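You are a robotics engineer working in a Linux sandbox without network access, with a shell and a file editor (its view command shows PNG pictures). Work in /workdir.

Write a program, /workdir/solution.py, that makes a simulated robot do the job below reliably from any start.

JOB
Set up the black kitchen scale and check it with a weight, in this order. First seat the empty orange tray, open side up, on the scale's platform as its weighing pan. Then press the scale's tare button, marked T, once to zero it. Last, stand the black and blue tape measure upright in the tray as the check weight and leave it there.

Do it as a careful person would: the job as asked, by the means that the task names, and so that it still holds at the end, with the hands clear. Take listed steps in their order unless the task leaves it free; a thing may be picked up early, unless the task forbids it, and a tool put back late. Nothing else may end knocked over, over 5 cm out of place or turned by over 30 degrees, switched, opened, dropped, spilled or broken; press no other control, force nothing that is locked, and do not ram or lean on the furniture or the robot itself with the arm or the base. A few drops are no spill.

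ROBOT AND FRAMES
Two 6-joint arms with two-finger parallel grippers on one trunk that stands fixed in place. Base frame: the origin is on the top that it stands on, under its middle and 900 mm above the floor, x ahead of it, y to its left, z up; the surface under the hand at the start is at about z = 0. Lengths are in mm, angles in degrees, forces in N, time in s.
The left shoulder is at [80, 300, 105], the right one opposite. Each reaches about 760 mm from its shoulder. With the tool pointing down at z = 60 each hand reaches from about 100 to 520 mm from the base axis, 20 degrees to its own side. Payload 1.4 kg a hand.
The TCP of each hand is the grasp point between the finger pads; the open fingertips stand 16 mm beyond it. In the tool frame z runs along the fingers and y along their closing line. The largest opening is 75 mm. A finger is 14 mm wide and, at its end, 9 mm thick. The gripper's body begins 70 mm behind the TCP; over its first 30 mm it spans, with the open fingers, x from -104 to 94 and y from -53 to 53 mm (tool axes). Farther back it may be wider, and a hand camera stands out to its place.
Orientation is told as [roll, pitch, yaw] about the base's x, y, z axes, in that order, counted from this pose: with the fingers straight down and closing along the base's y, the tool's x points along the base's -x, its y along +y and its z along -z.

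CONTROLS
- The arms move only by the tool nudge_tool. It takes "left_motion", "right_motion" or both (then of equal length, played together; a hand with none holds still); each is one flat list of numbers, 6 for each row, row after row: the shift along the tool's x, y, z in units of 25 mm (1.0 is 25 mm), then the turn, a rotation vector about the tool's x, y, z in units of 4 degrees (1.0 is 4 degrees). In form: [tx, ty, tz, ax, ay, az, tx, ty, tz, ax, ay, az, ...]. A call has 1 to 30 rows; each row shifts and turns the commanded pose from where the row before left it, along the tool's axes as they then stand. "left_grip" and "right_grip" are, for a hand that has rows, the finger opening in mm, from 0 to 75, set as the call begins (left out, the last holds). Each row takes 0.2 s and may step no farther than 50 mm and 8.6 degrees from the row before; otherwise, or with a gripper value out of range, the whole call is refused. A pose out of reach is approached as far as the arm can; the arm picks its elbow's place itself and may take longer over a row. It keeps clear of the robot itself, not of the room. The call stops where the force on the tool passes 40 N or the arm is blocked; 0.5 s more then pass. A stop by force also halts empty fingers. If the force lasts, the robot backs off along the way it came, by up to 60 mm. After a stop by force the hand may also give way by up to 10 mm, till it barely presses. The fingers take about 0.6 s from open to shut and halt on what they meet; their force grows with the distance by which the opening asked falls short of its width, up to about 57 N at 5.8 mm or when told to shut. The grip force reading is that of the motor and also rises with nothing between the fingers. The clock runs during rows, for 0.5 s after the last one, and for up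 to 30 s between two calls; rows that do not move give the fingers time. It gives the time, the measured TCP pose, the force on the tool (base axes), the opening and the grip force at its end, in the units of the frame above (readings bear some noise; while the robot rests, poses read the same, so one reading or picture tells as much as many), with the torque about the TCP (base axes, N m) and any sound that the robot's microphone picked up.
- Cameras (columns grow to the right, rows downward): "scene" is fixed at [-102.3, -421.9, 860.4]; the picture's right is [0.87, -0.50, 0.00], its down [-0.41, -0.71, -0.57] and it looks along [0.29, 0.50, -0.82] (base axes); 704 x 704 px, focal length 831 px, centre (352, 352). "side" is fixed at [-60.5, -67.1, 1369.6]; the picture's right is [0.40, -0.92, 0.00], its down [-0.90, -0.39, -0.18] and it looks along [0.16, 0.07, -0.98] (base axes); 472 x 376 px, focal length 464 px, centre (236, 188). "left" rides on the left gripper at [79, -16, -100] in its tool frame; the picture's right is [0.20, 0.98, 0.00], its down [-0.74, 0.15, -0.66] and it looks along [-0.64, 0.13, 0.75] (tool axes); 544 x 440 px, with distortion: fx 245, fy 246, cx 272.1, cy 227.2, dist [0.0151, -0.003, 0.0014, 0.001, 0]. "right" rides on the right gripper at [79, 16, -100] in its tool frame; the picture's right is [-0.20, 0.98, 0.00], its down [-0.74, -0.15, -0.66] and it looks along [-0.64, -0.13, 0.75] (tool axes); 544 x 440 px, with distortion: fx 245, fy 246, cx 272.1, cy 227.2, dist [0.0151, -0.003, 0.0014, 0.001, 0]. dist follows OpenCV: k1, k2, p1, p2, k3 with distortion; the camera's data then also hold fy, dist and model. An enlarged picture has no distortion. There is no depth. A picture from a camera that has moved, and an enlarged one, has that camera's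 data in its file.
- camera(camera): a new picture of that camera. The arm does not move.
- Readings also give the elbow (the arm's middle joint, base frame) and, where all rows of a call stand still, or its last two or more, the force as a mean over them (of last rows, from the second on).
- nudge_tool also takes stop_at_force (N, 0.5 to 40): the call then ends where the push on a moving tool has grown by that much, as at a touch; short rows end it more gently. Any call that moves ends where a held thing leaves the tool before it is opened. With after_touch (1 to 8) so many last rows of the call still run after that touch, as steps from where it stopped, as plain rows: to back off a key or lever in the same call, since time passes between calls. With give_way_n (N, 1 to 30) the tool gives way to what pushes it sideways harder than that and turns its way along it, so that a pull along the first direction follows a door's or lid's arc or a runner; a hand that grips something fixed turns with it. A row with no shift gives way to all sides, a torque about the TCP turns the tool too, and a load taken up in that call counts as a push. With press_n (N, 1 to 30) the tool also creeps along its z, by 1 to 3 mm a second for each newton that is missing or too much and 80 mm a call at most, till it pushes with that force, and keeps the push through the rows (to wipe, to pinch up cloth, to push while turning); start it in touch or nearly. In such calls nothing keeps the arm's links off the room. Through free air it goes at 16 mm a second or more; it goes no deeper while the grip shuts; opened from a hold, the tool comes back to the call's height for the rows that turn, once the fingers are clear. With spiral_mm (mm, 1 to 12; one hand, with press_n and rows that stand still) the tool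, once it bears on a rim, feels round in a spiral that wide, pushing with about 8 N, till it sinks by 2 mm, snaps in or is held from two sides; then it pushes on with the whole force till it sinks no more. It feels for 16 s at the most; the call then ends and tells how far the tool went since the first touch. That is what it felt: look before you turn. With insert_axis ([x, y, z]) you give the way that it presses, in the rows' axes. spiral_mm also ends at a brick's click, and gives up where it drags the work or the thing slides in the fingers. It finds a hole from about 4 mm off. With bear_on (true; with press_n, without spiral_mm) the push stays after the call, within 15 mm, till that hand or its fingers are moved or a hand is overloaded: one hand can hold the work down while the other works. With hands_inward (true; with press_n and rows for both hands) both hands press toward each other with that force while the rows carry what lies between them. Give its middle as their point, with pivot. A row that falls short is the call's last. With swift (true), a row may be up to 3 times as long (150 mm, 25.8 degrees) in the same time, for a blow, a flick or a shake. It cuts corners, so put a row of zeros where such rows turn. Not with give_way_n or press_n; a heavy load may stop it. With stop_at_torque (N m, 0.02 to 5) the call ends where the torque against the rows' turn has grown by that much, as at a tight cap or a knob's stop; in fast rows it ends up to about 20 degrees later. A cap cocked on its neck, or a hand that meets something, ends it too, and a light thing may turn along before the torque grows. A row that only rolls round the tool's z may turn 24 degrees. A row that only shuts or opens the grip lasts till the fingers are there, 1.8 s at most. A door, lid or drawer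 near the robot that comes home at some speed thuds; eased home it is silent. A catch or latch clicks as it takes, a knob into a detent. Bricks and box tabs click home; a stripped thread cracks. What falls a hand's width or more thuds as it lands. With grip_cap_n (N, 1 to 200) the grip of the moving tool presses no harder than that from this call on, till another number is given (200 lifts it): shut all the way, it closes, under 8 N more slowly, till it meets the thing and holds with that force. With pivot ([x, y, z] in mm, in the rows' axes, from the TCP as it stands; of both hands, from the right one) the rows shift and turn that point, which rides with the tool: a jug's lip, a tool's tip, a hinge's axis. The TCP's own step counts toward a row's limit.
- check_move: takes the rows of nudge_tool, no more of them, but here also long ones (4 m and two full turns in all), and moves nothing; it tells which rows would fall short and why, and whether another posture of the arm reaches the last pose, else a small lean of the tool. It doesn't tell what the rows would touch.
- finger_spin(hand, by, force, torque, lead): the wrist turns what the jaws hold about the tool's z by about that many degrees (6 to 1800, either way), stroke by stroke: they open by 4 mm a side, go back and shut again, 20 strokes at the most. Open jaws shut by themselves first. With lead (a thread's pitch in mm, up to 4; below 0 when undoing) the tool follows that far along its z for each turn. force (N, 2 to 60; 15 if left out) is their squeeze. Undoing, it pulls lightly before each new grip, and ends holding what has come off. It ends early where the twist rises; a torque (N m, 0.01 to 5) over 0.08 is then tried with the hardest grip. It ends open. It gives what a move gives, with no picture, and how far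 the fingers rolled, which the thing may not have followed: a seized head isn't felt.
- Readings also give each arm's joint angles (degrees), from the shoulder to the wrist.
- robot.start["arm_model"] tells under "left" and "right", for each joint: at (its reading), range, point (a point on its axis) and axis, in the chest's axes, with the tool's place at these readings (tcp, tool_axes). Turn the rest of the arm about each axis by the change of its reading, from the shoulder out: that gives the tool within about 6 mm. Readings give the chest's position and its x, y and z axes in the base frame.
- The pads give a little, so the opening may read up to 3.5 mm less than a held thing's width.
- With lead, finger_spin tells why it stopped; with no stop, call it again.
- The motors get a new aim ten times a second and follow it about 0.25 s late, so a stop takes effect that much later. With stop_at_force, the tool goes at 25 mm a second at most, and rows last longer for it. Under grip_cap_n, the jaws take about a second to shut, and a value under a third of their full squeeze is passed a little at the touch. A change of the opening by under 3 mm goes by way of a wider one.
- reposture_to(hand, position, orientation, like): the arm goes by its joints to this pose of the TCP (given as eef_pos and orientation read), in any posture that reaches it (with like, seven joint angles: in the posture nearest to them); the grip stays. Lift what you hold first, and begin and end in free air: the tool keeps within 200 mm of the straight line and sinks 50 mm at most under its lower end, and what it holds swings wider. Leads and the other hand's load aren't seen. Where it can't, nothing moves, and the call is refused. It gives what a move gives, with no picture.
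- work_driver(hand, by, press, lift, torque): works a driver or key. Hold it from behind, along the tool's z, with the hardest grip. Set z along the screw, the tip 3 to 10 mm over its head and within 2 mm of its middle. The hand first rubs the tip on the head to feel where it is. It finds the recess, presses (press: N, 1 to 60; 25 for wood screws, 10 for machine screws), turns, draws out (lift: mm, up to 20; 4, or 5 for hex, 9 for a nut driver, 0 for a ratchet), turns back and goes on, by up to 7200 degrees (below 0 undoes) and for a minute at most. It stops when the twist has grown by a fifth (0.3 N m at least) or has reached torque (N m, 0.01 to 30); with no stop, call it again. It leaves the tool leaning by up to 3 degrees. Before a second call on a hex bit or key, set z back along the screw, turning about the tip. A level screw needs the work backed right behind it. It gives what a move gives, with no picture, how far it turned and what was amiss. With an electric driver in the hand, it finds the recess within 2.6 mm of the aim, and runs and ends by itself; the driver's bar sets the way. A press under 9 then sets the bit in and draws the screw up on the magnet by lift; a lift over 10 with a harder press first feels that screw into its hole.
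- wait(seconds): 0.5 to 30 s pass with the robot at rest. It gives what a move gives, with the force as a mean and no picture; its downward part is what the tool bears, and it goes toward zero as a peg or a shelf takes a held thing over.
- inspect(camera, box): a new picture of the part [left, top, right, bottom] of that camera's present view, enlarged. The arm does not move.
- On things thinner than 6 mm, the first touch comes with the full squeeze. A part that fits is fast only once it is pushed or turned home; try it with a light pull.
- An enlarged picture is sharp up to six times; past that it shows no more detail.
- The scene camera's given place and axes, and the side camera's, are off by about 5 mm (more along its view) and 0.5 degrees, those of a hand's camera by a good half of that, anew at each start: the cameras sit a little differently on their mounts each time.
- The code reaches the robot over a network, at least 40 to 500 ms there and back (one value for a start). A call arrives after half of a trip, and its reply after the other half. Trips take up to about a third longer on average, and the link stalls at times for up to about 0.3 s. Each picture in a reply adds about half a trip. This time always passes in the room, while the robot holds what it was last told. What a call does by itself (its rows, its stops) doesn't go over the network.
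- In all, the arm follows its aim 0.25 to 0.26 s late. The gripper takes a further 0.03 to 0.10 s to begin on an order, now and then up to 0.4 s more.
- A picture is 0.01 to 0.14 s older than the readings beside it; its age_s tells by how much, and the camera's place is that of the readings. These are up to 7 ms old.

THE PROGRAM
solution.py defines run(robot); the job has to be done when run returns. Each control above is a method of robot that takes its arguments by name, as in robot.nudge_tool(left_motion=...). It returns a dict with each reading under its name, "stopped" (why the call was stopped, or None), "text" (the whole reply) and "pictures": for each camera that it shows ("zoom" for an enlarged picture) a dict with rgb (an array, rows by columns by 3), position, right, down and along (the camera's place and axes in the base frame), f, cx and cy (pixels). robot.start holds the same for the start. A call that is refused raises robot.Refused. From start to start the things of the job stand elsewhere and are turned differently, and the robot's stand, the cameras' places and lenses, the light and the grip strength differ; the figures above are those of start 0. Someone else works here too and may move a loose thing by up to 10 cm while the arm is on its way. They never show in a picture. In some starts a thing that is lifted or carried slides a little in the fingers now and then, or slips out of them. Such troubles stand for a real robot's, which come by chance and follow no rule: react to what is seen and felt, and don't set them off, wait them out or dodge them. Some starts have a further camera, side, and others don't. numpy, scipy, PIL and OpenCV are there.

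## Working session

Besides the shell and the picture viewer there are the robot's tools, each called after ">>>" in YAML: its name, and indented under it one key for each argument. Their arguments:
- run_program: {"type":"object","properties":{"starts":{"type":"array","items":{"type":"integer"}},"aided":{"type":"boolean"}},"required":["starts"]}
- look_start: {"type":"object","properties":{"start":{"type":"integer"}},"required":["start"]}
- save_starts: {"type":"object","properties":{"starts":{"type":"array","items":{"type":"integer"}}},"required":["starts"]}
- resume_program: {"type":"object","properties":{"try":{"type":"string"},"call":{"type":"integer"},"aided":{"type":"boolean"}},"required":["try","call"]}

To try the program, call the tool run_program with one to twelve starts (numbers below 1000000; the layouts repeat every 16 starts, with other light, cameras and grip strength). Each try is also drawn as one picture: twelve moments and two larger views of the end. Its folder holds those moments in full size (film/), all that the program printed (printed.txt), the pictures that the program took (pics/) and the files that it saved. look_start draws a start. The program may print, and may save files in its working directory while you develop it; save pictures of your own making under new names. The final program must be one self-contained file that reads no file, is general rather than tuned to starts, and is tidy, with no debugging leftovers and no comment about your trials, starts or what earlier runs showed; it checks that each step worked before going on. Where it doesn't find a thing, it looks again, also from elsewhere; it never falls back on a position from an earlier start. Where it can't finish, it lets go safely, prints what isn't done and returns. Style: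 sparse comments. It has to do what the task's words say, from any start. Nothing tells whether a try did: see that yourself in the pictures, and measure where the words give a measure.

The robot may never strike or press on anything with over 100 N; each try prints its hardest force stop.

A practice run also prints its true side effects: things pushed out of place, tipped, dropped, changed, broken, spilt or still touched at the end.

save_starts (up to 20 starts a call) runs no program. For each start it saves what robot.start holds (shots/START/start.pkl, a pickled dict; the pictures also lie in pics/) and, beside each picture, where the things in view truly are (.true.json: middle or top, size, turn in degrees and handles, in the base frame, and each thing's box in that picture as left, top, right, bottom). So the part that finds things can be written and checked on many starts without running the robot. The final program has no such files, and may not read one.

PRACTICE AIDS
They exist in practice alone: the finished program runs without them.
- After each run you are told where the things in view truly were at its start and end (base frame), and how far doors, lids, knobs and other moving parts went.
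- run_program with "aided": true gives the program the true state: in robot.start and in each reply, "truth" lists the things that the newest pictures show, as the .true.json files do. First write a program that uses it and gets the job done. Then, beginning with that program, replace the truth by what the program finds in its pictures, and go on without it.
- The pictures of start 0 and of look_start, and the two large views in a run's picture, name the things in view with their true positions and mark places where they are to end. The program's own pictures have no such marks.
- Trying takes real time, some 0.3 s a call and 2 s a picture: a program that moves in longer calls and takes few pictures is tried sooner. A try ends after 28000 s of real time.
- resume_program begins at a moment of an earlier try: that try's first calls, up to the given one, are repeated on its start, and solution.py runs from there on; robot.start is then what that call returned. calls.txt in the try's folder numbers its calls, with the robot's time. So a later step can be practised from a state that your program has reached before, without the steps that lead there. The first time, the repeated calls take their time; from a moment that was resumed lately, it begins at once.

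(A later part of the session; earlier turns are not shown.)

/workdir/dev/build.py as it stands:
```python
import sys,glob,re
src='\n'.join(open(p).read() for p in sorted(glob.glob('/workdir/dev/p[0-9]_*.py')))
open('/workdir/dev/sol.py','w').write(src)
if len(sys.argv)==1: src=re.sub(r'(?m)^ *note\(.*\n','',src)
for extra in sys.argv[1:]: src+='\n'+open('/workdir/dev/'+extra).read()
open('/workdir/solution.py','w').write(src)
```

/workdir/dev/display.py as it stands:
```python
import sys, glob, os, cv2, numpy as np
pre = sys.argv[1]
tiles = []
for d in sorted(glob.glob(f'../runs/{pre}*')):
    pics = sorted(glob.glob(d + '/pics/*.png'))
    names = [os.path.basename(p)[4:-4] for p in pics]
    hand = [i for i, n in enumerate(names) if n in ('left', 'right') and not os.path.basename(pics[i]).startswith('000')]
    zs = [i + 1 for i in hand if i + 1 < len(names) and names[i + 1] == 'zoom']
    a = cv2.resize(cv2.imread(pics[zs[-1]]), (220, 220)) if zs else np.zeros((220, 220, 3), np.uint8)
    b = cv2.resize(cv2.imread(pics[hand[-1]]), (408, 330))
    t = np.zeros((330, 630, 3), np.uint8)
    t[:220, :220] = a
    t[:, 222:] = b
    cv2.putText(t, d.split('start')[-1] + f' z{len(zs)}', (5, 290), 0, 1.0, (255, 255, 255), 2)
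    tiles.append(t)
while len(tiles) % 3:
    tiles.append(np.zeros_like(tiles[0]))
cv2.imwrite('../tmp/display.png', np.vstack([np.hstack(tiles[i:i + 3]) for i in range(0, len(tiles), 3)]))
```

```bash
cd /workdir/dev; python3 build.py; cp ../solution.py final_053.py; wc ../solution.py; grep -n "note(\|pickle\|open(\|truth\|imwrite\|\.save" ../solution.py; awk 'length>140' ../solution.py | wc -l; grep -n "#" ../solution.py | head -50; ls ../runs | tail -8
```

```text
 1573  9706 76389 ../solution.py
0
18:# ---------------------------------------------------------------- geometry
97:# ---------------------------------------------------------------- the robot
146:# A piece is the convex hull of its points, grown by its radius.
189:# A solid is an upright box with rounded edges; with a wall it is a hollow one.
212:# ---------------------------------------------------------------- the things
214:# A part is convex and of one colour; facing is None for a main body, else the way its face looks.
247:# Tall things on the bench that the hands have to pass.
253:# The ring round the foot of the robot's mast marks the origin.
294:# ---------------------------------------------------------------- pictures
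529:# Support is the share of the visible outlines that edges confirm; length and marks are those of the body and of its details.
576:        # Glare may hide much of the scale's outline; its display then vouches for it.
596:# ---------------------------------------------------------------- the arms
645:        # The robot stops the hand short of its body by its own readings; that is a hindrance, but no collision.
883:# ---------------------------------------------------------------- finding the things
887:# Scatter of a believed pose, along and about the base's axes.
1084:# ---------------------------------------------------------------- planning
1086:# A hold is the tool's pose in the thing's frame; the fingers come down at entry and go on to it from there.
1088:# A seat is the thing's pose in the frame of base, or on the bench if that is None.
1091:# A station is a place for an empty hand to look or to press from.
1308:# ---------------------------------------------------------------- the job
1386:        # The wrist sags anew as it tilts, so such a way is corrected more often.
1524:            # The zero is read again afterwards, unless the tape measure weighs on the scale.
051_start506
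051_start524
052_start420
052_start544
052_start545
052_start548
052_start551
052_start555
```

>>> run_program:
  starts: [640,641,642,643,644,645,646,647,648,649,650,651]

```text
start 640: the program ran to its end; ended at 209 s after 91 calls; force stops 0; side effects: none; picture: runs/053_start640/film.png
truly, at the start (base frame, mm): printed tray middle [219.0, 134.0, 15.0], turned 7.0 degrees; kitchen scale pan top [498.0, 70.0, 18.0], turned -90.0 degrees; kitchen scale tare button middle [394.0, 15.0, 19.0], slid to -0.0 (shut 0.0, open 2.0); tape measure middle [60.0, -126.0, 33.0], turned 47.0 degrees; dryer heat dial middle [432.0, 300.0, 57.0], turned to 0.0 degrees (shut 0.0, open 180.0); failed print middle [370.0, 303.0, 9.0], turned -90.0 degrees; printed knob middle [350.0, -175.0, 13.0], turned 132.0 degrees; printed block middle [450.0, -250.0, 18.0], turned -90.0 degrees; printed cup middle [450.0, -150.0, 38.0], turned -90.0 degrees; scorched coaster middle [350.0, 215.0, 3.0], turned -82.0 degrees; dryer start button middle [435.0, 430.0, 53.0], slid to -0.0 (shut 0.0, open 2.0); printed cube middle [270.0, -185.0, 10.0], turned 95.0 degrees; glass cleaner bottle middle [480.0, -370.0, 112.0], turned 110.0 degrees; sponge middle [510.0, 198.0, 16.0]; glue stick cap middle [230.0, 230.0, 79.0], turned -90.0 degrees; spool dryer middle [559.0, 360.0, 46.0], turned -90.0 degrees
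truly, at the end (base frame, mm): printed tray middle [500.0, 73.0, 33.0], turned -90.0 degrees; kitchen scale pan top [498.0, 70.0, 18.0], turned -90.0 degrees; kitchen scale tare button middle [394.0, 15.0, 19.0], slid to -0.0 (shut 0.0, open 2.0); tape measure middle [503.0, 74.0, 55.0], turned 165.0 degrees; pair of laser goggles middle [299.0, 414.0, 25.0], turned -86.0 degrees; plywood coaster middle [225.0, 530.0, 3.0], turned -87.0 degrees; clip lever middle [201.0, 287.0, 10.0], turned to -0.0 degrees (shut 0.0, open 35.0); engraver mains cord middle [322.0, 611.0, 21.0]; binder clip middle [201.0, 284.0, 5.0], turned 10.0 degrees; glue stick cap middle [230.0, 230.0, 79.0], turned -90.0 degrees; cleaning cloth middle [298.0, -322.0, 1.0]; binder clip middle [384.0, 497.0, 5.0], turned -60.0 degrees; glue stick middle [230.0, 230.0, 39.0], turned -90.0 degrees; glass cleaner bottle trigger middle [490.0, -399.0, 180.0], turned to -0.0 degrees (shut 0.0, open 20.0); failed print middle [370.0, 303.0, 9.0], turned -90.0 degrees; glass cleaner bottle middle [480.0, -370.0, 112.0], turned 110.0 degrees
truly, parts that move: kitchen scale tare button slides from 0 (shut) to 2 (open) mm: -0 at the start, -0 to -0 on the way, -0 at the end; dryer heat dial turns from 0 (shut) to 180 (open) degrees: 0 at the start, 0 to 0 on the way, 0 at the end; dryer start button slides from 0 (shut) to 2 (open) mm: -0 at the start, -0 to -0 on the way, -0 at the end; glass cleaner bottle trigger turns from 0 (shut) to 20 (open) degrees: -0 at the start, -0 to -0 on the way, -0 at the end; clip lever turns from 0 (shut) to 35 (open) degrees: -0 at the start, -0 to -0 on the way, -0 at the end; engraver power switch turns from -12 (shut) to 12 (open) degrees: -12 at the start, -12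 to -12 on the way, -12 at the end; clip lever turns from 0 (shut) to 35 (open) degrees: -0 at the start, -0 to -0 on the way, -0 at the end; clip lever turns from 0 (shut) to 35 (open) degrees: -0 at the start, -0 to -0 on the way, -0 at the end
Done.

start 641: the program ran to its end; ended at 194 s after 81 calls; force stops 0; side effects: none; picture: runs/053_start641/film.png
truly, at the start (base frame, mm): printed tray middle [240.0, 59.0, 15.0], turned 0.0 degrees; kitchen scale pan top [498.0, 20.0, 18.0], turned -90.0 degrees; kitchen scale tare button middle [394.0, -35.0, 19.0], slid to -0.0 (shut 0.0, open 2.0); tape measure middle [82.0, -82.0, 33.0], turned -35.0 degrees; dryer heat dial middle [432.0, 250.0, 57.0], turned to 0.0 degrees (shut 0.0, open 180.0); dryer start button middle [435.0, 380.0, 53.0], slid to -0.0 (shut 0.0, open 2.0); printed block middle [450.0, -300.0, 18.0], turned -90.0 degrees; failed print middle [370.0, 253.0, 9.0], turned -90.0 degrees; printed knob middle [350.0, -225.0, 13.0], turned 132.0 degrees; printed cup middle [450.0, -200.0, 38.0], turned -90.0 degrees; glass cleaner bottle middle [480.0, -420.0, 112.0], turned 110.0 degrees; spool dryer middle [559.0, 310.0, 46.0], turned -90.0 degrees; cleaning cloth middle [298.0, -372.0, 1.0]; glass cleaner bottle trigger middle [490.0, -449.0, 180.0], turned to -0.0 degrees (shut 0.0, open 20.0); printed cube middle [270.0, -235.0, 10.0], turned 95.0 degrees; pair of laser goggles middle [299.0, 364.0, 25.0], turned -86.0 degrees
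truly, at the end (base frame, mm): printed tray middle [497.0, 19.0, 33.0], turned -90.0 degrees; kitchen scale pan top [498.0, 20.0, 18.0], turned -90.0 degrees; kitchen scale tare button middle [394.0, -35.0, 19.0], slid to -0.0 (shut 0.0, open 2.0); tape measure middle [497.0, 20.0, 55.0], turned -164.0 degrees; plywood coaster middle [225.0, 480.0, 3.0], turned -87.0 degrees; pair of laser goggles middle [299.0, 364.0, 25.0], turned -86.0 degrees; engraver mains cord middle [322.0, 561.0, 21.0]; cleaning cloth middle [298.0, -372.0, 1.0]; binder clip middle [384.0, 447.0, 5.0], turned -60.0 degrees; clip lever middle [201.0, 237.0, 10.0], turned to -0.0 degrees (shut 0.0, open 35.0); binder clip middle [201.0, 234.0, 5.0], turned 10.0 degrees; dryer start button middle [435.0, 380.0, 53.0], slid to -0.0 (shut 0.0, open 2.0); glue stick cap middle [230.0, 180.0, 79.0], turned -90.0 degrees; printed cube middle [210.0, -235.0, 10.0], turned 58.0 degrees; printed cube middle [270.0, -235.0, 10.0], turned 95.0 degrees; glue stick middle [230.0, 180.0, 39.0], turned -90.0 degrees
truly, parts that move: kitchen scale tare button slides from 0 (shut) to 2 (open) mm: -0 at the start, -0 to -0 on the way, -0 at the end; dryer heat dial turns from 0 (shut) to 180 (open) degrees: 0 at the start, 0 to 0 on the way, 0 at the end; dryer start button slides from 0 (shut) to 2 (open) mm: -0 at the start, -0 to -0 on the way, -0 at the end; glass cleaner bottle trigger turns from 0 (shut) to 20 (open) degrees: -0 at the start, -0 to -0 on the way, -0 at the end; engraver power switch turns from -12 (shut) to 12 (open) degrees: -12 at the start, -12 to -12 on the way, -12 at the end; clip lever turns from 0 (shut) to 35 (open) degrees: -0 at the start, -0 to -0 on the way, -0 at the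 end; clip lever turns from 0 (shut) to 35 (open) degrees: -0 at the start, -0 to -0 on the way, -0 at the end; dryer lid turns from 0 (shut) to 100 (open) degrees: -0 at the start, -0 to -0 on the way, -0 at the end
Done.

start 642: the program ran to its end; ended at 237 s after 88 calls; force stops 0; side effects: none; picture: runs/053_start642/film.png
truly, at the start (base frame, mm): printed tray middle [240.0, 59.0, 15.0], turned 0.0 degrees; kitchen scale pan top [498.0, 20.0, 18.0], turned -90.0 degrees; kitchen scale tare button middle [394.0, -35.0, 19.0], slid to -0.0 (shut 0.0, open 2.0); tape measure middle [102.0, 60.0, 33.0], turned 151.0 degrees; dryer heat dial middle [432.0, 250.0, 57.0], turned to 0.0 degrees (shut 0.0, open 180.0); dryer start button middle [435.0, 380.0, 53.0], slid to -0.0 (shut 0.0, open 2.0); printed block middle [450.0, -300.0, 18.0], turned -90.0 degrees; failed print middle [370.0, 253.0, 9.0], turned -90.0 degrees; printed knob middle [350.0, -225.0, 13.0], turned 132.0 degrees; glass cleaner bottle middle [480.0, -420.0, 112.0], turned 110.0 degrees; printed cup middle [450.0, -200.0, 38.0], turned -90.0 degrees; spool dryer middle [559.0, 310.0, 46.0], turned -90.0 degrees; cleaning cloth middle [298.0, -372.0, 1.0]; pair of laser goggles middle [299.0, 364.0, 25.0], turned -86.0 degrees; glass cleaner bottle trigger middle [490.0, -449.0, 180.0], turned to -0.0 degrees (shut 0.0, open 20.0); scorched coaster middle [350.0, 165.0, 3.0], turned -82.0 degrees
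truly, at the end (base frame, mm): printed tray middle [499.0, 19.0, 33.0], turned -90.0 degrees; kitchen scale pan top [498.0, 20.0, 18.0], turned -90.0 degrees; kitchen scale tare button middle [394.0, -35.0, 19.0], slid to -0.0 (shut 0.0, open 2.0); tape measure middle [502.0, 20.0, 55.0], turned 15.0 degrees; plywood coaster middle [225.0, 480.0, 3.0], turned -87.0 degrees; pair of laser goggles middle [299.0, 364.0, 25.0], turned -86.0 degrees; engraver mains cord middle [322.0, 561.0, 21.0]; engraver power switch middle [237.0, 655.0, 52.0], turned to -12.0 degrees (shut -12.0, open 12.0); cleaning cloth middle [298.0, -372.0, 1.0]; clip lever middle [387.0, 449.0, 10.0], turned to -0.0 degrees (shut 0.0, open 35.0); binder clip middle [384.0, 447.0, 5.0], turned -60.0 degrees; clip lever middle [201.0, 237.0, 10.0], turned to -0.0 degrees (shut 0.0, open 35.0); engraver start button middle [238.0, 720.0, 53.0], slid to -0.0 (shut 0.0, open 2.0); dryer start button middle [435.0, 380.0, 53.0], slid to -0.0 (shut 0.0, open 2.0); printed cube middle [210.0, -235.0, 10.0], turned 58.0 degrees; glue stick cap middle [230.0, 180.0, 79.0], turned -90.0 degrees
truly, parts that move: kitchen scale tare button slides from 0 (shut) to 2 (open) mm: -0 at the start, -0 to -0 on the way, -0 at the end; dryer heat dial turns from 0 (shut) to 180 (open) degrees: 0 at the start, 0 to 0 on the way, 0 at the end; dryer start button slides from 0 (shut) to 2 (open) mm: -0 at the start, -0 to -0 on the way, -0 at the end; glass cleaner bottle trigger turns from 0 (shut) to 20 (open) degrees: -0 at the start, -0 to -0 on the way, -0 at the end; engraver power switch turns from -12 (shut) to 12 (open) degrees: -12 at the start, -12 to -12 on the way, -12 at the end; clip lever turns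 from 0 (shut) to 35 (open) degrees: -0 at the start, -0 to -0 on the way, -0 at the end; clip lever turns from 0 (shut) to 35 (open) degrees: -0 at the start, -0 to -0 on the way, -0 at the end; engraver start button slides from 0 (shut) to 2 (open) mm: -0 at the start, -0 to -0 on the way, -0 at the end
Setback: the tray slipped out of the fingers.
Done.

start 643: the program ran to its end; ended at 204 s after 75 calls; force stops 0; side effects: none; picture: runs/053_start643/film.png
truly, at the start (base frame, mm): printed tray middle [240.0, 109.0, 15.0], turned 0.0 degrees; kitchen scale pan top [498.0, 70.0, 18.0], turned -90.0 degrees; kitchen scale tare button middle [394.0, 15.0, 19.0], slid to -0.0 (shut 0.0, open 2.0); tape measure middle [121.0, -117.0, 33.0], turned -158.0 degrees; dryer heat dial middle [432.0, 300.0, 57.0], turned to 0.0 degrees (shut 0.0, open 180.0); failed print middle [370.0, 303.0, 9.0], turned -90.0 degrees; printed knob middle [350.0, -175.0, 13.0], turned 132.0 degrees; printed block middle [450.0, -250.0, 18.0], turned -90.0 degrees; printed cup middle [450.0, -150.0, 38.0], turned -90.0 degrees; dryer start button middle [435.0, 430.0, 53.0], slid to -0.0 (shut 0.0, open 2.0); scorched coaster middle [350.0, 215.0, 3.0], turned -82.0 degrees; printed cube middle [270.0, -185.0, 10.0], turned 95.0 degrees; glass cleaner bottle middle [480.0, -370.0, 112.0], turned 110.0 degrees; lid middle [460.0, -50.0, 94.0], turned -90.0 degrees; glue stick cap middle [230.0, 230.0, 79.0], turned -90.0 degrees; sponge middle [510.0, 198.0, 16.0]
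truly, at the end (base frame, mm): printed tray middle [499.0, 67.0, 33.0], turned -90.0 degrees; kitchen scale pan top [498.0, 70.0, 18.0], turned -90.0 degrees; kitchen scale tare button middle [394.0, 15.0, 19.0], slid to -0.0 (shut 0.0, open 2.0); tape measure middle [501.0, 66.0, 55.0], turned -16.0 degrees; pair of laser goggles middle [299.0, 414.0, 25.0], turned -86.0 degrees; plywood coaster middle [225.0, 530.0, 3.0], turned -87.0 degrees; clip lever middle [201.0, 287.0, 10.0], turned to -0.0 degrees (shut 0.0, open 35.0); engraver mains cord middle [322.0, 611.0, 21.0]; binder clip middle [201.0, 284.0, 5.0], turned 10.0 degrees; glue stick cap middle [230.0, 230.0, 79.0], turned -90.0 degrees; cleaning cloth middle [298.0, -322.0, 1.0]; engraver power switch middle [237.0, 705.0, 52.0], turned to -12.0 degrees (shut -12.0, open 12.0); clip lever middle [387.0, 499.0, 10.0], turned to -0.0 degrees (shut 0.0, open 35.0); binder clip middle [384.0, 497.0, 5.0], turned -60.0 degrees; glue stick middle [230.0, 230.0, 39.0], turned -90.0 degrees; dryer start button middle [435.0, 430.0, 53.0], slid to -0.0 (shut 0.0, open 2.0)
truly, parts that move: kitchen scale tare button slides from 0 (shut) to 2 (open) mm: -0 at the start, -0 to -0 on the way, -0 at the end; dryer heat dial turns from 0 (shut) to 180 (open) degrees: 0 at the start, 0 to 0 on the way, 0 at the end; dryer start button slides from 0 (shut) to 2 (open) mm: -0 at the start, -0 to -0 on the way, -0 at the end; glass cleaner bottle trigger turns from 0 (shut) to 20 (open) degrees: -0 at the start, -0 to -0 on the way, -0 at the end; clip lever turns from 0 (shut) to 35 (open) degrees: -0 at the start, -0 to -0 on the way, -0 at the end; engraver power switch turns from -12 (shut) to 12 (open) degrees: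 -12 at the start, -12 to -12 on the way, -12 at the end; clip lever turns from 0 (shut) to 35 (open) degrees: -0 at the start, -0 to -0 on the way, -0 at the end; clip lever turns from 0 (shut) to 35 (open) degrees: -0 at the start, -0 to -0 on the way, -0 at the end
Done.

start 644: the program ran to its end; ended at 238 s after 85 calls; force stops 0; side effects: none; picture: runs/053_start644/film.png
truly, at the start (base frame, mm): printed tray middle [190.0, 109.0, 15.0], turned 0.0 degrees; kitchen scale pan top [448.0, 70.0, 18.0], turned -90.0 degrees; kitchen scale tare button middle [344.0, 15.0, 19.0], slid to -0.0 (shut 0.0, open 2.0); tape measure middle [26.0, -139.0, 33.0], turned -18.0 degrees; dryer heat dial middle [382.0, 300.0, 57.0], turned to 0.0 degrees (shut 0.0, open 180.0); printed block middle [400.0, -250.0, 18.0], turned -90.0 degrees; printed cup middle [400.0, -150.0, 38.0], turned -90.0 degrees; failed print middle [320.0, 303.0, 9.0], turned -90.0 degrees; printed knob middle [300.0, -175.0, 13.0], turned 132.0 degrees; glass cleaner bottle middle [430.0, -370.0, 112.0], turned 110.0 degrees; dryer lid middle [533.0, 360.0, 98.0], turned to -0.0 degrees (shut 0.0, open 100.0); dryer start button middle [385.0, 430.0, 53.0], slid to -0.0 (shut 0.0, open 2.0); spool dryer middle [509.0, 360.0, 46.0], turned -90.0 degrees; sponge middle [460.0, 198.0, 16.0]; lid middle [410.0, -50.0, 94.0], turned -90.0 degrees; scorched coaster middle [300.0, 215.0, 3.0], turned -82.0 degrees
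truly, at the end (base frame, mm): printed tray middle [448.0, 75.0, 33.0], turned -90.0 degrees; kitchen scale pan top [448.0, 70.0, 18.0], turned -90.0 degrees; kitchen scale tare button middle [344.0, 15.0, 19.0], slid to -0.0 (shut 0.0, open 2.0); tape measure middle [455.0, 77.0, 55.0], turned -134.0 degrees; pair of laser goggles middle [249.0, 414.0, 25.0], turned -86.0 degrees; plywood coaster middle [175.0, 530.0, 3.0], turned -87.0 degrees; engraver mains cord middle [272.0, 611.0, 21.0]; clip lever middle [337.0, 499.0, 10.0], turned to -0.0 degrees (shut 0.0, open 35.0); cleaning cloth middle [248.0, -322.0, 1.0]; binder clip middle [334.0, 497.0, 5.0], turned -60.0 degrees; dryer start button middle [385.0, 430.0, 53.0], slid to -0.0 (shut 0.0, open 2.0); clip lever middle [151.0, 287.0, 10.0], turned to -0.0 degrees (shut 0.0, open 35.0); glue stick cap middle [180.0, 230.0, 79.0], turned -90.0 degrees; binder clip middle [151.0, 284.0, 5.0], turned 10.0 degrees; glass cleaner bottle middle [430.0, -370.0, 112.0], turned 110.0 degrees; failed print middle [320.0, 303.0, 9.0], turned -90.0 degrees
truly, parts that move: kitchen scale tare button slides from 0 (shut) to 2 (open) mm: -0 at the start, -0 to -0 on the way, -0 at the end; dryer heat dial turns from 0 (shut) to 180 (open) degrees: 0 at the start, 0 to 0 on the way, 0 at the end; dryer lid turns from 0 (shut) to 100 (open) degrees: -0 at the start, -0 to -0 on the way, -0 at the end; dryer start button slides from 0 (shut) to 2 (open) mm: -0 at the start, -0 to -0 on the way, -0 at the end; clip lever turns from 0 (shut) to 35 (open) degrees: -0 at the start, -0 to -0 on the way, -0 at the end; clip lever turns from 0 (shut) to 35 (open) degrees: -0 at the start, -0 to -0 on the way, -0 at the end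; engraver power switch turns from -12 (shut) to 12 (open) degrees: -12 at the start, -12 to -12 on the way, -12 at the end; clip lever turns from 0 (shut) to 35 (open) degrees: -0 at the start, -0 to -0 on the way, -0 at the end
Done.

start 645: the program ran to its end; ended at 229 s after 85 calls; force stops 0; side effects: none; picture: runs/053_start645/film.png
truly, at the start (base frame, mm): printed tray middle [240.0, 109.0, 15.0], turned 0.0 degrees; kitchen scale pan top [498.0, 70.0, 18.0], turned -90.0 degrees; kitchen scale tare button middle [394.0, 15.0, 19.0], slid to -0.0 (shut 0.0, open 2.0); tape measure middle [72.0, -76.0, 33.0], turned -18.0 degrees; dryer heat dial middle [432.0, 300.0, 57.0], turned to 0.0 degrees (shut 0.0, open 180.0); failed print middle [370.0, 303.0, 9.0], turned -90.0 degrees; printed knob middle [350.0, -175.0, 13.0], turned 132.0 degrees; printed block middle [450.0, -250.0, 18.0], turned -90.0 degrees; printed cup middle [450.0, -150.0, 38.0], turned -90.0 degrees; dryer start button middle [435.0, 430.0, 53.0], slid to -0.0 (shut 0.0, open 2.0); scorched coaster middle [350.0, 215.0, 3.0], turned -82.0 degrees; glass cleaner bottle middle [480.0, -370.0, 112.0], turned 110.0 degrees; printed cube middle [270.0, -185.0, 10.0], turned 95.0 degrees; spool dryer middle [559.0, 360.0, 46.0], turned -90.0 degrees; sponge middle [510.0, 198.0, 16.0]; cleaning cloth middle [298.0, -322.0, 1.0]
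truly, at the end (base frame, mm): printed tray middle [498.0, 70.0, 33.0], turned -90.0 degrees; kitchen scale pan top [498.0, 70.0, 18.0], turned -90.0 degrees; kitchen scale tare button middle [394.0, 15.0, 19.0], slid to -0.0 (shut 0.0, open 2.0); tape measure middle [500.0, 68.0, 55.0], turned -15.0 degrees; pair of laser goggles middle [299.0, 414.0, 25.0], turned -86.0 degrees; plywood coaster middle [225.0, 530.0, 3.0], turned -87.0 degrees; clip lever middle [201.0, 287.0, 10.0], turned to -0.0 degrees (shut 0.0, open 35.0); glue stick cap middle [230.0, 230.0, 79.0], turned -90.0 degrees; cleaning cloth middle [298.0, -322.0, 1.0]; engraver mains cord middle [322.0, 611.0, 21.0]; clip lever middle [387.0, 499.0, 10.0], turned to -0.0 degrees (shut 0.0, open 35.0); binder clip middle [384.0, 497.0, 5.0], turned -60.0 degrees; glue stick middle [230.0, 230.0, 39.0], turned -90.0 degrees; dryer start button middle [435.0, 430.0, 53.0], slid to -0.0 (shut 0.0, open 2.0); glass cleaner bottle trigger middle [490.0, -399.0, 180.0], turned to -0.0 degrees (shut 0.0, open 20.0); failed print middle [370.0, 303.0, 9.0], turned -90.0 degrees
truly, parts that move: kitchen scale tare button slides from 0 (shut) to 2 (open) mm: -0 at the start, -0 to -0 on the way, -0 at the end; dryer heat dial turns from 0 (shut) to 180 (open) degrees: 0 at the start, 0 to 0 on the way, 0 at the end; dryer start button slides from 0 (shut) to 2 (open) mm: -0 at the start, -0 to -0 on the way, -0 at the end; glass cleaner bottle trigger turns from 0 (shut) to 20 (open) degrees: -0 at the start, -0 to -0 on the way, -0 at the end; clip lever turns from 0 (shut) to 35 (open) degrees: -0 at the start, -0 to -0 on the way, -0 at the end; clip lever turns from 0 (shut) to 35 (open) degrees: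 -0 at the start, -0 to -0 on the way, -0 at the end; clip lever turns from 0 (shut) to 35 (open) degrees: -0 at the start, -0 to -0 on the way, -0 at the end; dryer lid turns from 0 (shut) to 100 (open) degrees: -0 at the start, -0 to -0 on the way, -0 at the end
Done.

start 646: the program ran to its end; ended at 216 s after 93 calls; force stops 0; side effects: none; picture: runs/053_start646/film.png
truly, at the start (base frame, mm): printed tray middle [240.0, 109.0, 15.0], turned 0.0 degrees; kitchen scale pan top [498.0, 70.0, 18.0], turned -90.0 degrees; kitchen scale tare button middle [394.0, 15.0, 19.0], slid to -0.0 (shut 0.0, open 2.0); tape measure middle [71.0, -109.0, 33.0], turned -177.0 degrees; dryer heat dial middle [432.0, 300.0, 57.0], turned to 0.0 degrees (shut 0.0, open 180.0); failed print middle [370.0, 303.0, 9.0], turned -90.0 degrees; printed knob middle [350.0, -175.0, 13.0], turned 132.0 degrees; printed block middle [450.0, -250.0, 18.0], turned -90.0 degrees; printed cup middle [450.0, -150.0, 38.0], turned -90.0 degrees; scorched coaster middle [350.0, 215.0, 3.0], turned -82.0 degrees; dryer start button middle [435.0, 430.0, 53.0], slid to -0.0 (shut 0.0, open 2.0); printed cube middle [270.0, -185.0, 10.0], turned 95.0 degrees; glass cleaner bottle middle [480.0, -370.0, 112.0], turned 110.0 degrees; lid middle [460.0, -50.0, 94.0], turned -90.0 degrees; glue stick cap middle [230.0, 230.0, 79.0], turned -90.0 degrees; cleaning cloth middle [298.0, -322.0, 1.0]
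truly, at the end (base frame, mm): printed tray middle [499.0, 72.0, 33.0], turned -90.0 degrees; kitchen scale pan top [498.0, 70.0, 18.0], turned -90.0 degrees; kitchen scale tare button middle [394.0, 15.0, 19.0], slid to -0.0 (shut 0.0, open 2.0); tape measure middle [504.0, 73.0, 55.0], turned -14.0 degrees; pair of laser goggles middle [299.0, 414.0, 25.0], turned -86.0 degrees; plywood coaster middle [225.0, 530.0, 3.0], turned -87.0 degrees; engraver mains cord middle [322.0, 611.0, 21.0]; clip lever middle [201.0, 287.0, 10.0], turned to -0.0 degrees (shut 0.0, open 35.0); glue stick cap middle [230.0, 230.0, 79.0], turned -90.0 degrees; engraver power switch middle [237.0, 705.0, 52.0], turned to -12.0 degrees (shut -12.0, open 12.0); cleaning cloth middle [298.0, -322.0, 1.0]; glue stick middle [230.0, 230.0, 39.0], turned -90.0 degrees; glass cleaner bottle trigger middle [490.0, -399.0, 180.0], turned to -0.0 degrees (shut 0.0, open 20.0); failed print middle [370.0, 303.0, 9.0], turned -90.0 degrees; glass cleaner bottle middle [480.0, -370.0, 112.0], turned 110.0 degrees; dryer heat dial middle [432.0, 300.0, 57.0], turned to 0.0 degrees (shut 0.0, open 180.0)
truly, parts that move: kitchen scale tare button slides from 0 (shut) to 2 (open) mm: -0 at the start, -0 to -0 on the way, -0 at the end; dryer heat dial turns from 0 (shut) to 180 (open) degrees: 0 at the start, 0 to 0 on the way, 0 at the end; dryer start button slides from 0 (shut) to 2 (open) mm: -0 at the start, -0 to -0 on the way, -0 at the end; glass cleaner bottle trigger turns from 0 (shut) to 20 (open) degrees: -0 at the start, -0 to -0 on the way, -0 at the end; clip lever turns from 0 (shut) to 35 (open) degrees: -0 at the start, -0 to -0 on the way, -0 at the end; engraver power switch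 turns from -12 (shut) to 12 (open) degrees: -12 at the start, -12 to -12 on the way, -12 at the end; clip lever turns from 0 (shut) to 35 (open) degrees: -0 at the start, -0 to -0 on the way, -0 at the end; clip lever turns from 0 (shut) to 35 (open) degrees: -0 at the start, -0 to -0 on the way, -0 at the end
Done.

start 647: the program ran to its end; ended at 198 s after 80 calls; force stops 0; side effects: none; picture: runs/053_start647/film.png
truly, at the start (base frame, mm): printed tray middle [212.0, -369.0, 15.0], turned -177.0 degrees; kitchen scale pan top [498.0, -430.0, 18.0], turned -90.0 degrees; kitchen scale tare button middle [394.0, -485.0, 19.0], slid to -0.0 (shut 0.0, open 2.0); tape measure middle [-10.0, -550.0, 33.0], turned 166.0 degrees; engraver start button middle [238.0, 270.0, 53.0], slid to -0.0 (shut 0.0, open 2.0); printed bracket middle [220.0, -545.0, 20.0], turned -16.0 degrees; laser head middle [441.0, 265.0, 147.0], slid to -0.0 (shut 0.0, open 310.0); engraver power switch middle [237.0, 205.0, 52.0], turned to -12.0 degrees (shut -12.0, open 12.0); printed gear middle [220.0, -475.0, 4.0], turned -90.0 degrees; sanding block middle [240.0, -620.0, 15.0], turned -10.0 degrees; printed cube middle [210.0, -685.0, 10.0], turned 58.0 degrees; printed gear middle [295.0, -490.0, 4.0], turned -53.0 degrees; printed bracket middle [325.0, -565.0, 20.0], turned 21.0 degrees; engraver gantry middle [452.0, 436.0, 117.0], slid to -0.0 (shut -80.0, open 110.0); printed cube middle [270.0, -685.0, 10.0], turned 95.0 degrees; engraver mains cord middle [322.0, 111.0, 21.0]
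truly, at the end (base frame, mm): printed tray middle [496.0, -429.0, 33.0], turned 90.0 degrees; kitchen scale pan top [498.0, -430.0, 18.0], turned -90.0 degrees; kitchen scale tare button middle [394.0, -485.0, 19.0], slid to -0.0 (shut 0.0, open 2.0); tape measure middle [500.0, -429.0, 55.0], turned 15.0 degrees; printed gear middle [220.0, -475.0, 4.0], turned -90.0 degrees; printed bracket middle [220.0, -545.0, 20.0], turned -16.0 degrees; printed gear middle [295.0, -490.0, 4.0], turned -53.0 degrees; glue stick cap middle [230.0, -270.0, 79.0], turned -90.0 degrees; sanding block middle [240.0, -620.0, 15.0], turned -10.0 degrees; engraver start button middle [238.0, 270.0, 53.0], slid to -0.0 (shut 0.0, open 2.0); printed bracket middle [325.0, -565.0, 20.0], turned 21.0 degrees; glue stick middle [230.0, -270.0, 39.0], turned -90.0 degrees; engraver gantry middle [452.0, 436.0, 117.0], slid to -0.0 (shut -80.0, open 110.0); printed cube middle [210.0, -685.0, 10.0], turned 58.0 degrees; printed cube middle [270.0, -685.0, 10.0], turned 95.0 degrees; engraver power switch middle [237.0, 205.0, 52.0], turned to -12.0 degrees (shut -12.0, open 12.0)
truly, parts that move: kitchen scale tare button slides from 0 (shut) to 2 (open) mm: -0 at the start, -0 to -0 on the way, -0 at the end; engraver start button slides from 0 (shut) to 2 (open) mm: -0 at the start, -0 to -0 on the way, -0 at the end; laser head slides from 0 (shut) to 310 (open) mm: -0 at the start, -0 to -0 on the way, -0 at the end; engraver power switch turns from -12 (shut) to 12 (open) degrees: -12 at the start, -12 to -12 on the way, -12 at the end; engraver gantry slides from -80 (shut) to 110 (open) mm: -0 at the start, -0 to -0 on the way, -0 at the end; dryer heat dial turns from 0 (shut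) to 180 (open) degrees: 0 at the start, 0 to 0 on the way, 0 at the end; clip lever turns from 0 (shut) to 35 (open) degrees: -0 at the start, -0 to -0 on the way, -0 at the end; middle left small parts cabinet drawer slides from 0 (shut) to 125 (open) mm: 0 at the start, 0 to 0 on the way, 0 at the end
Done.

start 648: the program ran to its end; ended at 167 s after 75 calls; force stops 0; side effects: none; picture: runs/053_start648/film.png
truly, at the start (base frame, mm): printed tray middle [240.0, 109.0, 15.0], turned 0.0 degrees; kitchen scale pan top [498.0, 70.0, 18.0], turned -90.0 degrees; kitchen scale tare button middle [394.0, 15.0, 19.0], slid to -0.0 (shut 0.0, open 2.0); tape measure middle [106.0, -31.0, 33.0], turned -161.0 degrees; dryer heat dial middle [432.0, 300.0, 57.0], turned to 0.0 degrees (shut 0.0, open 180.0); failed print middle [370.0, 303.0, 9.0], turned -90.0 degrees; printed knob middle [350.0, -175.0, 13.0], turned 132.0 degrees; printed block middle [450.0, -250.0, 18.0], turned -90.0 degrees; printed cup middle [450.0, -150.0, 38.0], turned -90.0 degrees; dryer start button middle [435.0, 430.0, 53.0], slid to -0.0 (shut 0.0, open 2.0); scorched coaster middle [350.0, 215.0, 3.0], turned -82.0 degrees; printed cube middle [270.0, -185.0, 10.0], turned 95.0 degrees; glass cleaner bottle middle [480.0, -370.0, 112.0], turned 110.0 degrees; lid middle [460.0, -50.0, 94.0], turned -90.0 degrees; glue stick cap middle [230.0, 230.0, 79.0], turned -90.0 degrees; sponge middle [510.0, 198.0, 16.0]
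truly, at the end (base frame, mm): printed tray middle [500.0, 72.0, 33.0], turned -90.0 degrees; kitchen scale pan top [498.0, 70.0, 18.0], turned -90.0 degrees; kitchen scale tare button middle [394.0, 15.0, 19.0], slid to -0.0 (shut 0.0, open 2.0); tape measure middle [504.0, 77.0, 55.0], turned 14.0 degrees; pair of laser goggles middle [299.0, 414.0, 25.0], turned -86.0 degrees; plywood coaster middle [225.0, 530.0, 3.0], turned -87.0 degrees; engraver mains cord middle [322.0, 611.0, 21.0]; clip lever middle [201.0, 287.0, 10.0], turned to -0.0 degrees (shut 0.0, open 35.0); binder clip middle [201.0, 284.0, 5.0], turned 10.0 degrees; glue stick cap middle [230.0, 230.0, 79.0], turned -90.0 degrees; cleaning cloth middle [298.0, -322.0, 1.0]; clip lever middle [387.0, 499.0, 10.0], turned to -0.0 degrees (shut 0.0, open 35.0); glue stick middle [230.0, 230.0, 39.0], turned -90.0 degrees; glass cleaner bottle trigger middle [490.0, -399.0, 180.0], turned to -0.0 degrees (shut 0.0, open 20.0); failed print middle [370.0, 303.0, 9.0], turned -90.0 degrees; glass cleaner bottle middle [480.0, -370.0, 112.0], turned 110.0 degrees
truly, parts that move: kitchen scale tare button slides from 0 (shut) to 2 (open) mm: -0 at the start, -0 to -0 on the way, -0 at the end; dryer heat dial turns from 0 (shut) to 180 (open) degrees: 0 at the start, 0 to 0 on the way, 0 at the end; dryer start button slides from 0 (shut) to 2 (open) mm: -0 at the start, -0 to -0 on the way, -0 at the end; glass cleaner bottle trigger turns from 0 (shut) to 20 (open) degrees: -0 at the start, -0 to -0 on the way, -0 at the end; clip lever turns from 0 (shut) to 35 (open) degrees: -0 at the start, -0 to -0 on the way, -0 at the end; engraver power switch turns from -12 (shut) to 12 (open) degrees: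 -12 at the start, -12 to -12 on the way, -12 at the end; clip lever turns from 0 (shut) to 35 (open) degrees: -0 at the start, -0 to -0 on the way, -0 at the end; clip lever turns from 0 (shut) to 35 (open) degrees: -0 at the start, -0 to -0 on the way, -0 at the end
Done.

start 649: the program ran to its end; ended at 189 s after 70 calls; force stops 0; side effects: none; picture: runs/053_start649/film.png
truly, at the start (base frame, mm): printed tray middle [240.0, 59.0, 15.0], turned 0.0 degrees; kitchen scale pan top [498.0, 20.0, 18.0], turned -90.0 degrees; kitchen scale tare button middle [394.0, -35.0, 19.0], slid to -0.0 (shut 0.0, open 2.0); tape measure middle [113.0, 44.0, 33.0], turned 2.0 degrees; dryer heat dial middle [432.0, 250.0, 57.0], turned to 0.0 degrees (shut 0.0, open 180.0); dryer start button middle [435.0, 380.0, 53.0], slid to -0.0 (shut 0.0, open 2.0); printed block middle [450.0, -300.0, 18.0], turned -90.0 degrees; failed print middle [370.0, 253.0, 9.0], turned -90.0 degrees; printed knob middle [350.0, -225.0, 13.0], turned 132.0 degrees; glass cleaner bottle middle [480.0, -420.0, 112.0], turned 110.0 degrees; printed cup middle [450.0, -200.0, 38.0], turned -90.0 degrees; cleaning cloth middle [298.0, -372.0, 1.0]; spool dryer middle [559.0, 310.0, 46.0], turned -90.0 degrees; glass cleaner bottle trigger middle [490.0, -449.0, 180.0], turned to -0.0 degrees (shut 0.0, open 20.0); printed cube middle [270.0, -235.0, 10.0], turned 95.0 degrees; pair of laser goggles middle [299.0, 364.0, 25.0], turned -86.0 degrees
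truly, at the end (base frame, mm): printed tray middle [497.0, 23.0, 33.0], turned -90.0 degrees; kitchen scale pan top [498.0, 20.0, 18.0], turned -90.0 degrees; kitchen scale tare button middle [394.0, -35.0, 19.0], slid to -0.0 (shut 0.0, open 2.0); tape measure middle [501.0, 22.0, 55.0], turned 166.0 degrees; plywood coaster middle [225.0, 480.0, 3.0], turned -87.0 degrees; pair of laser goggles middle [299.0, 364.0, 25.0], turned -86.0 degrees; engraver power switch middle [237.0, 655.0, 52.0], turned to -12.0 degrees (shut -12.0, open 12.0); engraver mains cord middle [322.0, 561.0, 21.0]; cleaning cloth middle [298.0, -372.0, 1.0]; clip lever middle [387.0, 449.0, 10.0], turned to -0.0 degrees (shut 0.0, open 35.0); binder clip middle [384.0, 447.0, 5.0], turned -60.0 degrees; clip lever middle [201.0, 237.0, 10.0], turned to -0.0 degrees (shut 0.0, open 35.0); binder clip middle [201.0, 234.0, 5.0], turned 10.0 degrees; dryer start button middle [435.0, 380.0, 53.0], slid to -0.0 (shut 0.0, open 2.0); printed cube middle [210.0, -235.0, 10.0], turned 58.0 degrees; glue stick cap middle [230.0, 180.0, 79.0], turned -90.0 degrees
truly, parts that move: kitchen scale tare button slides from 0 (shut) to 2 (open) mm: -0 at the start, -0 to -0 on the way, -0 at the end; dryer heat dial turns from 0 (shut) to 180 (open) degrees: 0 at the start, 0 to 0 on the way, 0 at the end; dryer start button slides from 0 (shut) to 2 (open) mm: -0 at the start, -0 to -0 on the way, -0 at the end; glass cleaner bottle trigger turns from 0 (shut) to 20 (open) degrees: -0 at the start, -0 to -0 on the way, -0 at the end; engraver power switch turns from -12 (shut) to 12 (open) degrees: -12 at the start, -12 to -12 on the way, -12 at the end; clip lever turns from 0 (shut) to 35 (open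) degrees: -0 at the start, -0 to -0 on the way, -0 at the end; engraver start button slides from 0 (shut) to 2 (open) mm: -0 at the start, -0 to -0 on the way, -0 at the end; clip lever turns from 0 (shut) to 35 (open) degrees: -0 at the start, -0 to -0 on the way, -0 at the end
Done.

start 650: the program ran to its end; ended at 179 s after 73 calls; force stops 0; side effects: none; picture: runs/053_start650/film.png
truly, at the start (base frame, mm): printed tray middle [240.0, 109.0, 15.0], turned 0.0 degrees; kitchen scale pan top [498.0, 70.0, 18.0], turned -90.0 degrees; kitchen scale tare button middle [394.0, 15.0, 19.0], slid to -0.0 (shut 0.0, open 2.0); tape measure middle [82.0, -119.0, 33.0], turned 27.0 degrees; dryer heat dial middle [432.0, 300.0, 57.0], turned to 0.0 degrees (shut 0.0, open 180.0); failed print middle [370.0, 303.0, 9.0], turned -90.0 degrees; printed knob middle [350.0, -175.0, 13.0], turned 132.0 degrees; printed block middle [450.0, -250.0, 18.0], turned -90.0 degrees; printed cup middle [450.0, -150.0, 38.0], turned -90.0 degrees; scorched coaster middle [350.0, 215.0, 3.0], turned -82.0 degrees; dryer start button middle [435.0, 430.0, 53.0], slid to -0.0 (shut 0.0, open 2.0); printed cube middle [270.0, -185.0, 10.0], turned 95.0 degrees; glass cleaner bottle middle [480.0, -370.0, 112.0], turned 110.0 degrees; sponge middle [510.0, 198.0, 16.0]; spool dryer middle [559.0, 360.0, 46.0], turned -90.0 degrees; glue stick cap middle [230.0, 230.0, 79.0], turned -90.0 degrees
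truly, at the end (base frame, mm): printed tray middle [498.0, 71.0, 33.0], turned -90.0 degrees; kitchen scale pan top [498.0, 70.0, 18.0], turned -90.0 degrees; kitchen scale tare button middle [394.0, 15.0, 19.0], slid to -0.0 (shut 0.0, open 2.0); tape measure middle [504.0, 68.0, 55.0], turned 164.0 degrees; pair of laser goggles middle [299.0, 414.0, 25.0], turned -86.0 degrees; plywood coaster middle [225.0, 530.0, 3.0], turned -87.0 degrees; clip lever middle [201.0, 287.0, 10.0], turned to -0.0 degrees (shut 0.0, open 35.0); glue stick cap middle [230.0, 230.0, 79.0], turned -90.0 degrees; binder clip middle [201.0, 284.0, 5.0], turned 10.0 degrees; engraver mains cord middle [322.0, 611.0, 21.0]; cleaning cloth middle [298.0, -322.0, 1.0]; clip lever middle [387.0, 499.0, 10.0], turned to -0.0 degrees (shut 0.0, open 35.0); binder clip middle [384.0, 497.0, 5.0], turned -60.0 degrees; dryer start button middle [435.0, 430.0, 53.0], slid to -0.0 (shut 0.0, open 2.0); glue stick middle [230.0, 230.0, 39.0], turned -90.0 degrees; engraver power switch middle [237.0, 705.0, 52.0], turned to -12.0 degrees (shut -12.0, open 12.0)
truly, parts that move: kitchen scale tare button slides from 0 (shut) to 2 (open) mm: -0 at the start, -0 to -0 on the way, -0 at the end; dryer heat dial turns from 0 (shut) to 180 (open) degrees: 0 at the start, 0 to 0 on the way, 0 at the end; dryer start button slides from 0 (shut) to 2 (open) mm: -0 at the start, -0 to -0 on the way, -0 at the end; glass cleaner bottle trigger turns from 0 (shut) to 20 (open) degrees: -0 at the start, -0 to -0 on the way, -0 at the end; clip lever turns from 0 (shut) to 35 (open) degrees: -0 at the start, -0 to -0 on the way, -0 at the end; clip lever turns from 0 (shut) to 35 (open) degrees: -0 at the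 start, -0 to -0 on the way, -0 at the end; engraver power switch turns from -12 (shut) to 12 (open) degrees: -12 at the start, -12 to -12 on the way, -12 at the end; clip lever turns from 0 (shut) to 35 (open) degrees: -0 at the start, -0 to -0 on the way, -0 at the end
Done.

start 651: the program ran to its end; ended at 197 s after 86 calls; force stops 0; side effects: none; picture: runs/053_start651/film.png
truly, at the start (base frame, mm): printed tray middle [240.0, 159.0, 15.0], turned 0.0 degrees; kitchen scale pan top [498.0, 120.0, 18.0], turned -90.0 degrees; kitchen scale tare button middle [394.0, 65.0, 19.0], slid to -0.0 (shut 0.0, open 2.0); tape measure middle [83.0, -7.0, 33.0], turned -84.0 degrees; dryer heat dial middle [432.0, 350.0, 57.0], turned to 0.0 degrees (shut 0.0, open 180.0); failed print middle [370.0, 353.0, 9.0], turned -90.0 degrees; scorched coaster middle [350.0, 265.0, 3.0], turned -82.0 degrees; cleaning cloth middle [298.0, -272.0, 1.0]; sponge middle [510.0, 248.0, 16.0]; glue stick cap middle [230.0, 280.0, 79.0], turned -90.0 degrees; glass cleaner bottle middle [480.0, -320.0, 112.0], turned 110.0 degrees; glue stick middle [230.0, 280.0, 39.0], turned -90.0 degrees; dryer start button middle [435.0, 480.0, 53.0], slid to -0.0 (shut 0.0, open 2.0); spool dryer middle [559.0, 410.0, 46.0], turned -90.0 degrees; printed cube middle [270.0, -135.0, 10.0], turned 95.0 degrees; printed block middle [450.0, -200.0, 18.0], turned -90.0 degrees
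truly, at the end (base frame, mm): printed tray middle [503.0, 117.0, 33.0], turned -91.0 degrees; kitchen scale pan top [498.0, 120.0, 18.0], turned -90.0 degrees; kitchen scale tare button middle [394.0, 65.0, 19.0], slid to -0.0 (shut 0.0, open 2.0); tape measure middle [507.0, 114.0, 55.0], turned 1.0 degrees; pair of laser goggles middle [299.0, 464.0, 25.0], turned -86.0 degrees; glue stick cap middle [230.0, 280.0, 79.0], turned -90.0 degrees; clip lever middle [201.0, 337.0, 10.0], turned to -0.0 degrees (shut 0.0, open 35.0); binder clip middle [201.0, 334.0, 5.0], turned 10.0 degrees; plywood coaster middle [225.0, 580.0, 3.0], turned -87.0 degrees; glue stick middle [230.0, 280.0, 39.0], turned -90.0 degrees; failed print middle [370.0, 353.0, 9.0], turned -90.0 degrees; dryer start button middle [435.0, 480.0, 53.0], slid to -0.0 (shut 0.0, open 2.0); clip lever middle [387.0, 549.0, 10.0], turned to -0.0 degrees (shut 0.0, open 35.0); binder clip middle [384.0, 547.0, 5.0], turned -60.0 degrees; dryer heat dial middle [432.0, 350.0, 57.0], turned to 0.0 degrees (shut 0.0, open 180.0); engraver mains cord middle [322.0, 661.0, 21.0]
truly, parts that move: kitchen scale tare button slides from 0 (shut) to 2 (open) mm: -0 at the start, -0 to -0 on the way, -0 at the end; dryer heat dial turns from 0 (shut) to 180 (open) degrees: 0 at the start, 0 to 0 on the way, 0 at the end; dryer start button slides from 0 (shut) to 2 (open) mm: -0 at the start, -0 to -0 on the way, -0 at the end; clip lever turns from 0 (shut) to 35 (open) degrees: -0 at the start, -0 to -0 on the way, -0 at the end; clip lever turns from 0 (shut) to 35 (open) degrees: -0 at the start, -0 to -0 on the way, -0 at the end; clip lever turns from 0 (shut) to 35 (open) degrees: -0 at the start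, -0 to -0 on the way, -0 at the end; dryer lid turns from 0 (shut) to 100 (open) degrees: -0 at the start, -0 to -0 on the way, -0 at the end; middle left small parts cabinet drawer slides from 0 (shut) to 125 (open) mm: 0 at the start, 0 to 0 on the way, 0 at the end
Done.
```

```bash
cd /workdir/dev; python3 display.py 053_; for d in ../runs/053_*; do echo $d $(cat $d/printed.txt); done
```

```text
../runs/053_start640 Done.
../runs/053_start641 Done.
../runs/053_start642 Setback: the tray slipped out of the fingers. Done.
../runs/053_start643 Done.
../runs/053_start644 Done.
../runs/053_start645 Done.
../runs/053_start646 Done.
../runs/053_start647 Done.
../runs/053_start648 Done.
../runs/053_start649 Done.
../runs/053_start650 Done.
../runs/053_start651 Done.
```

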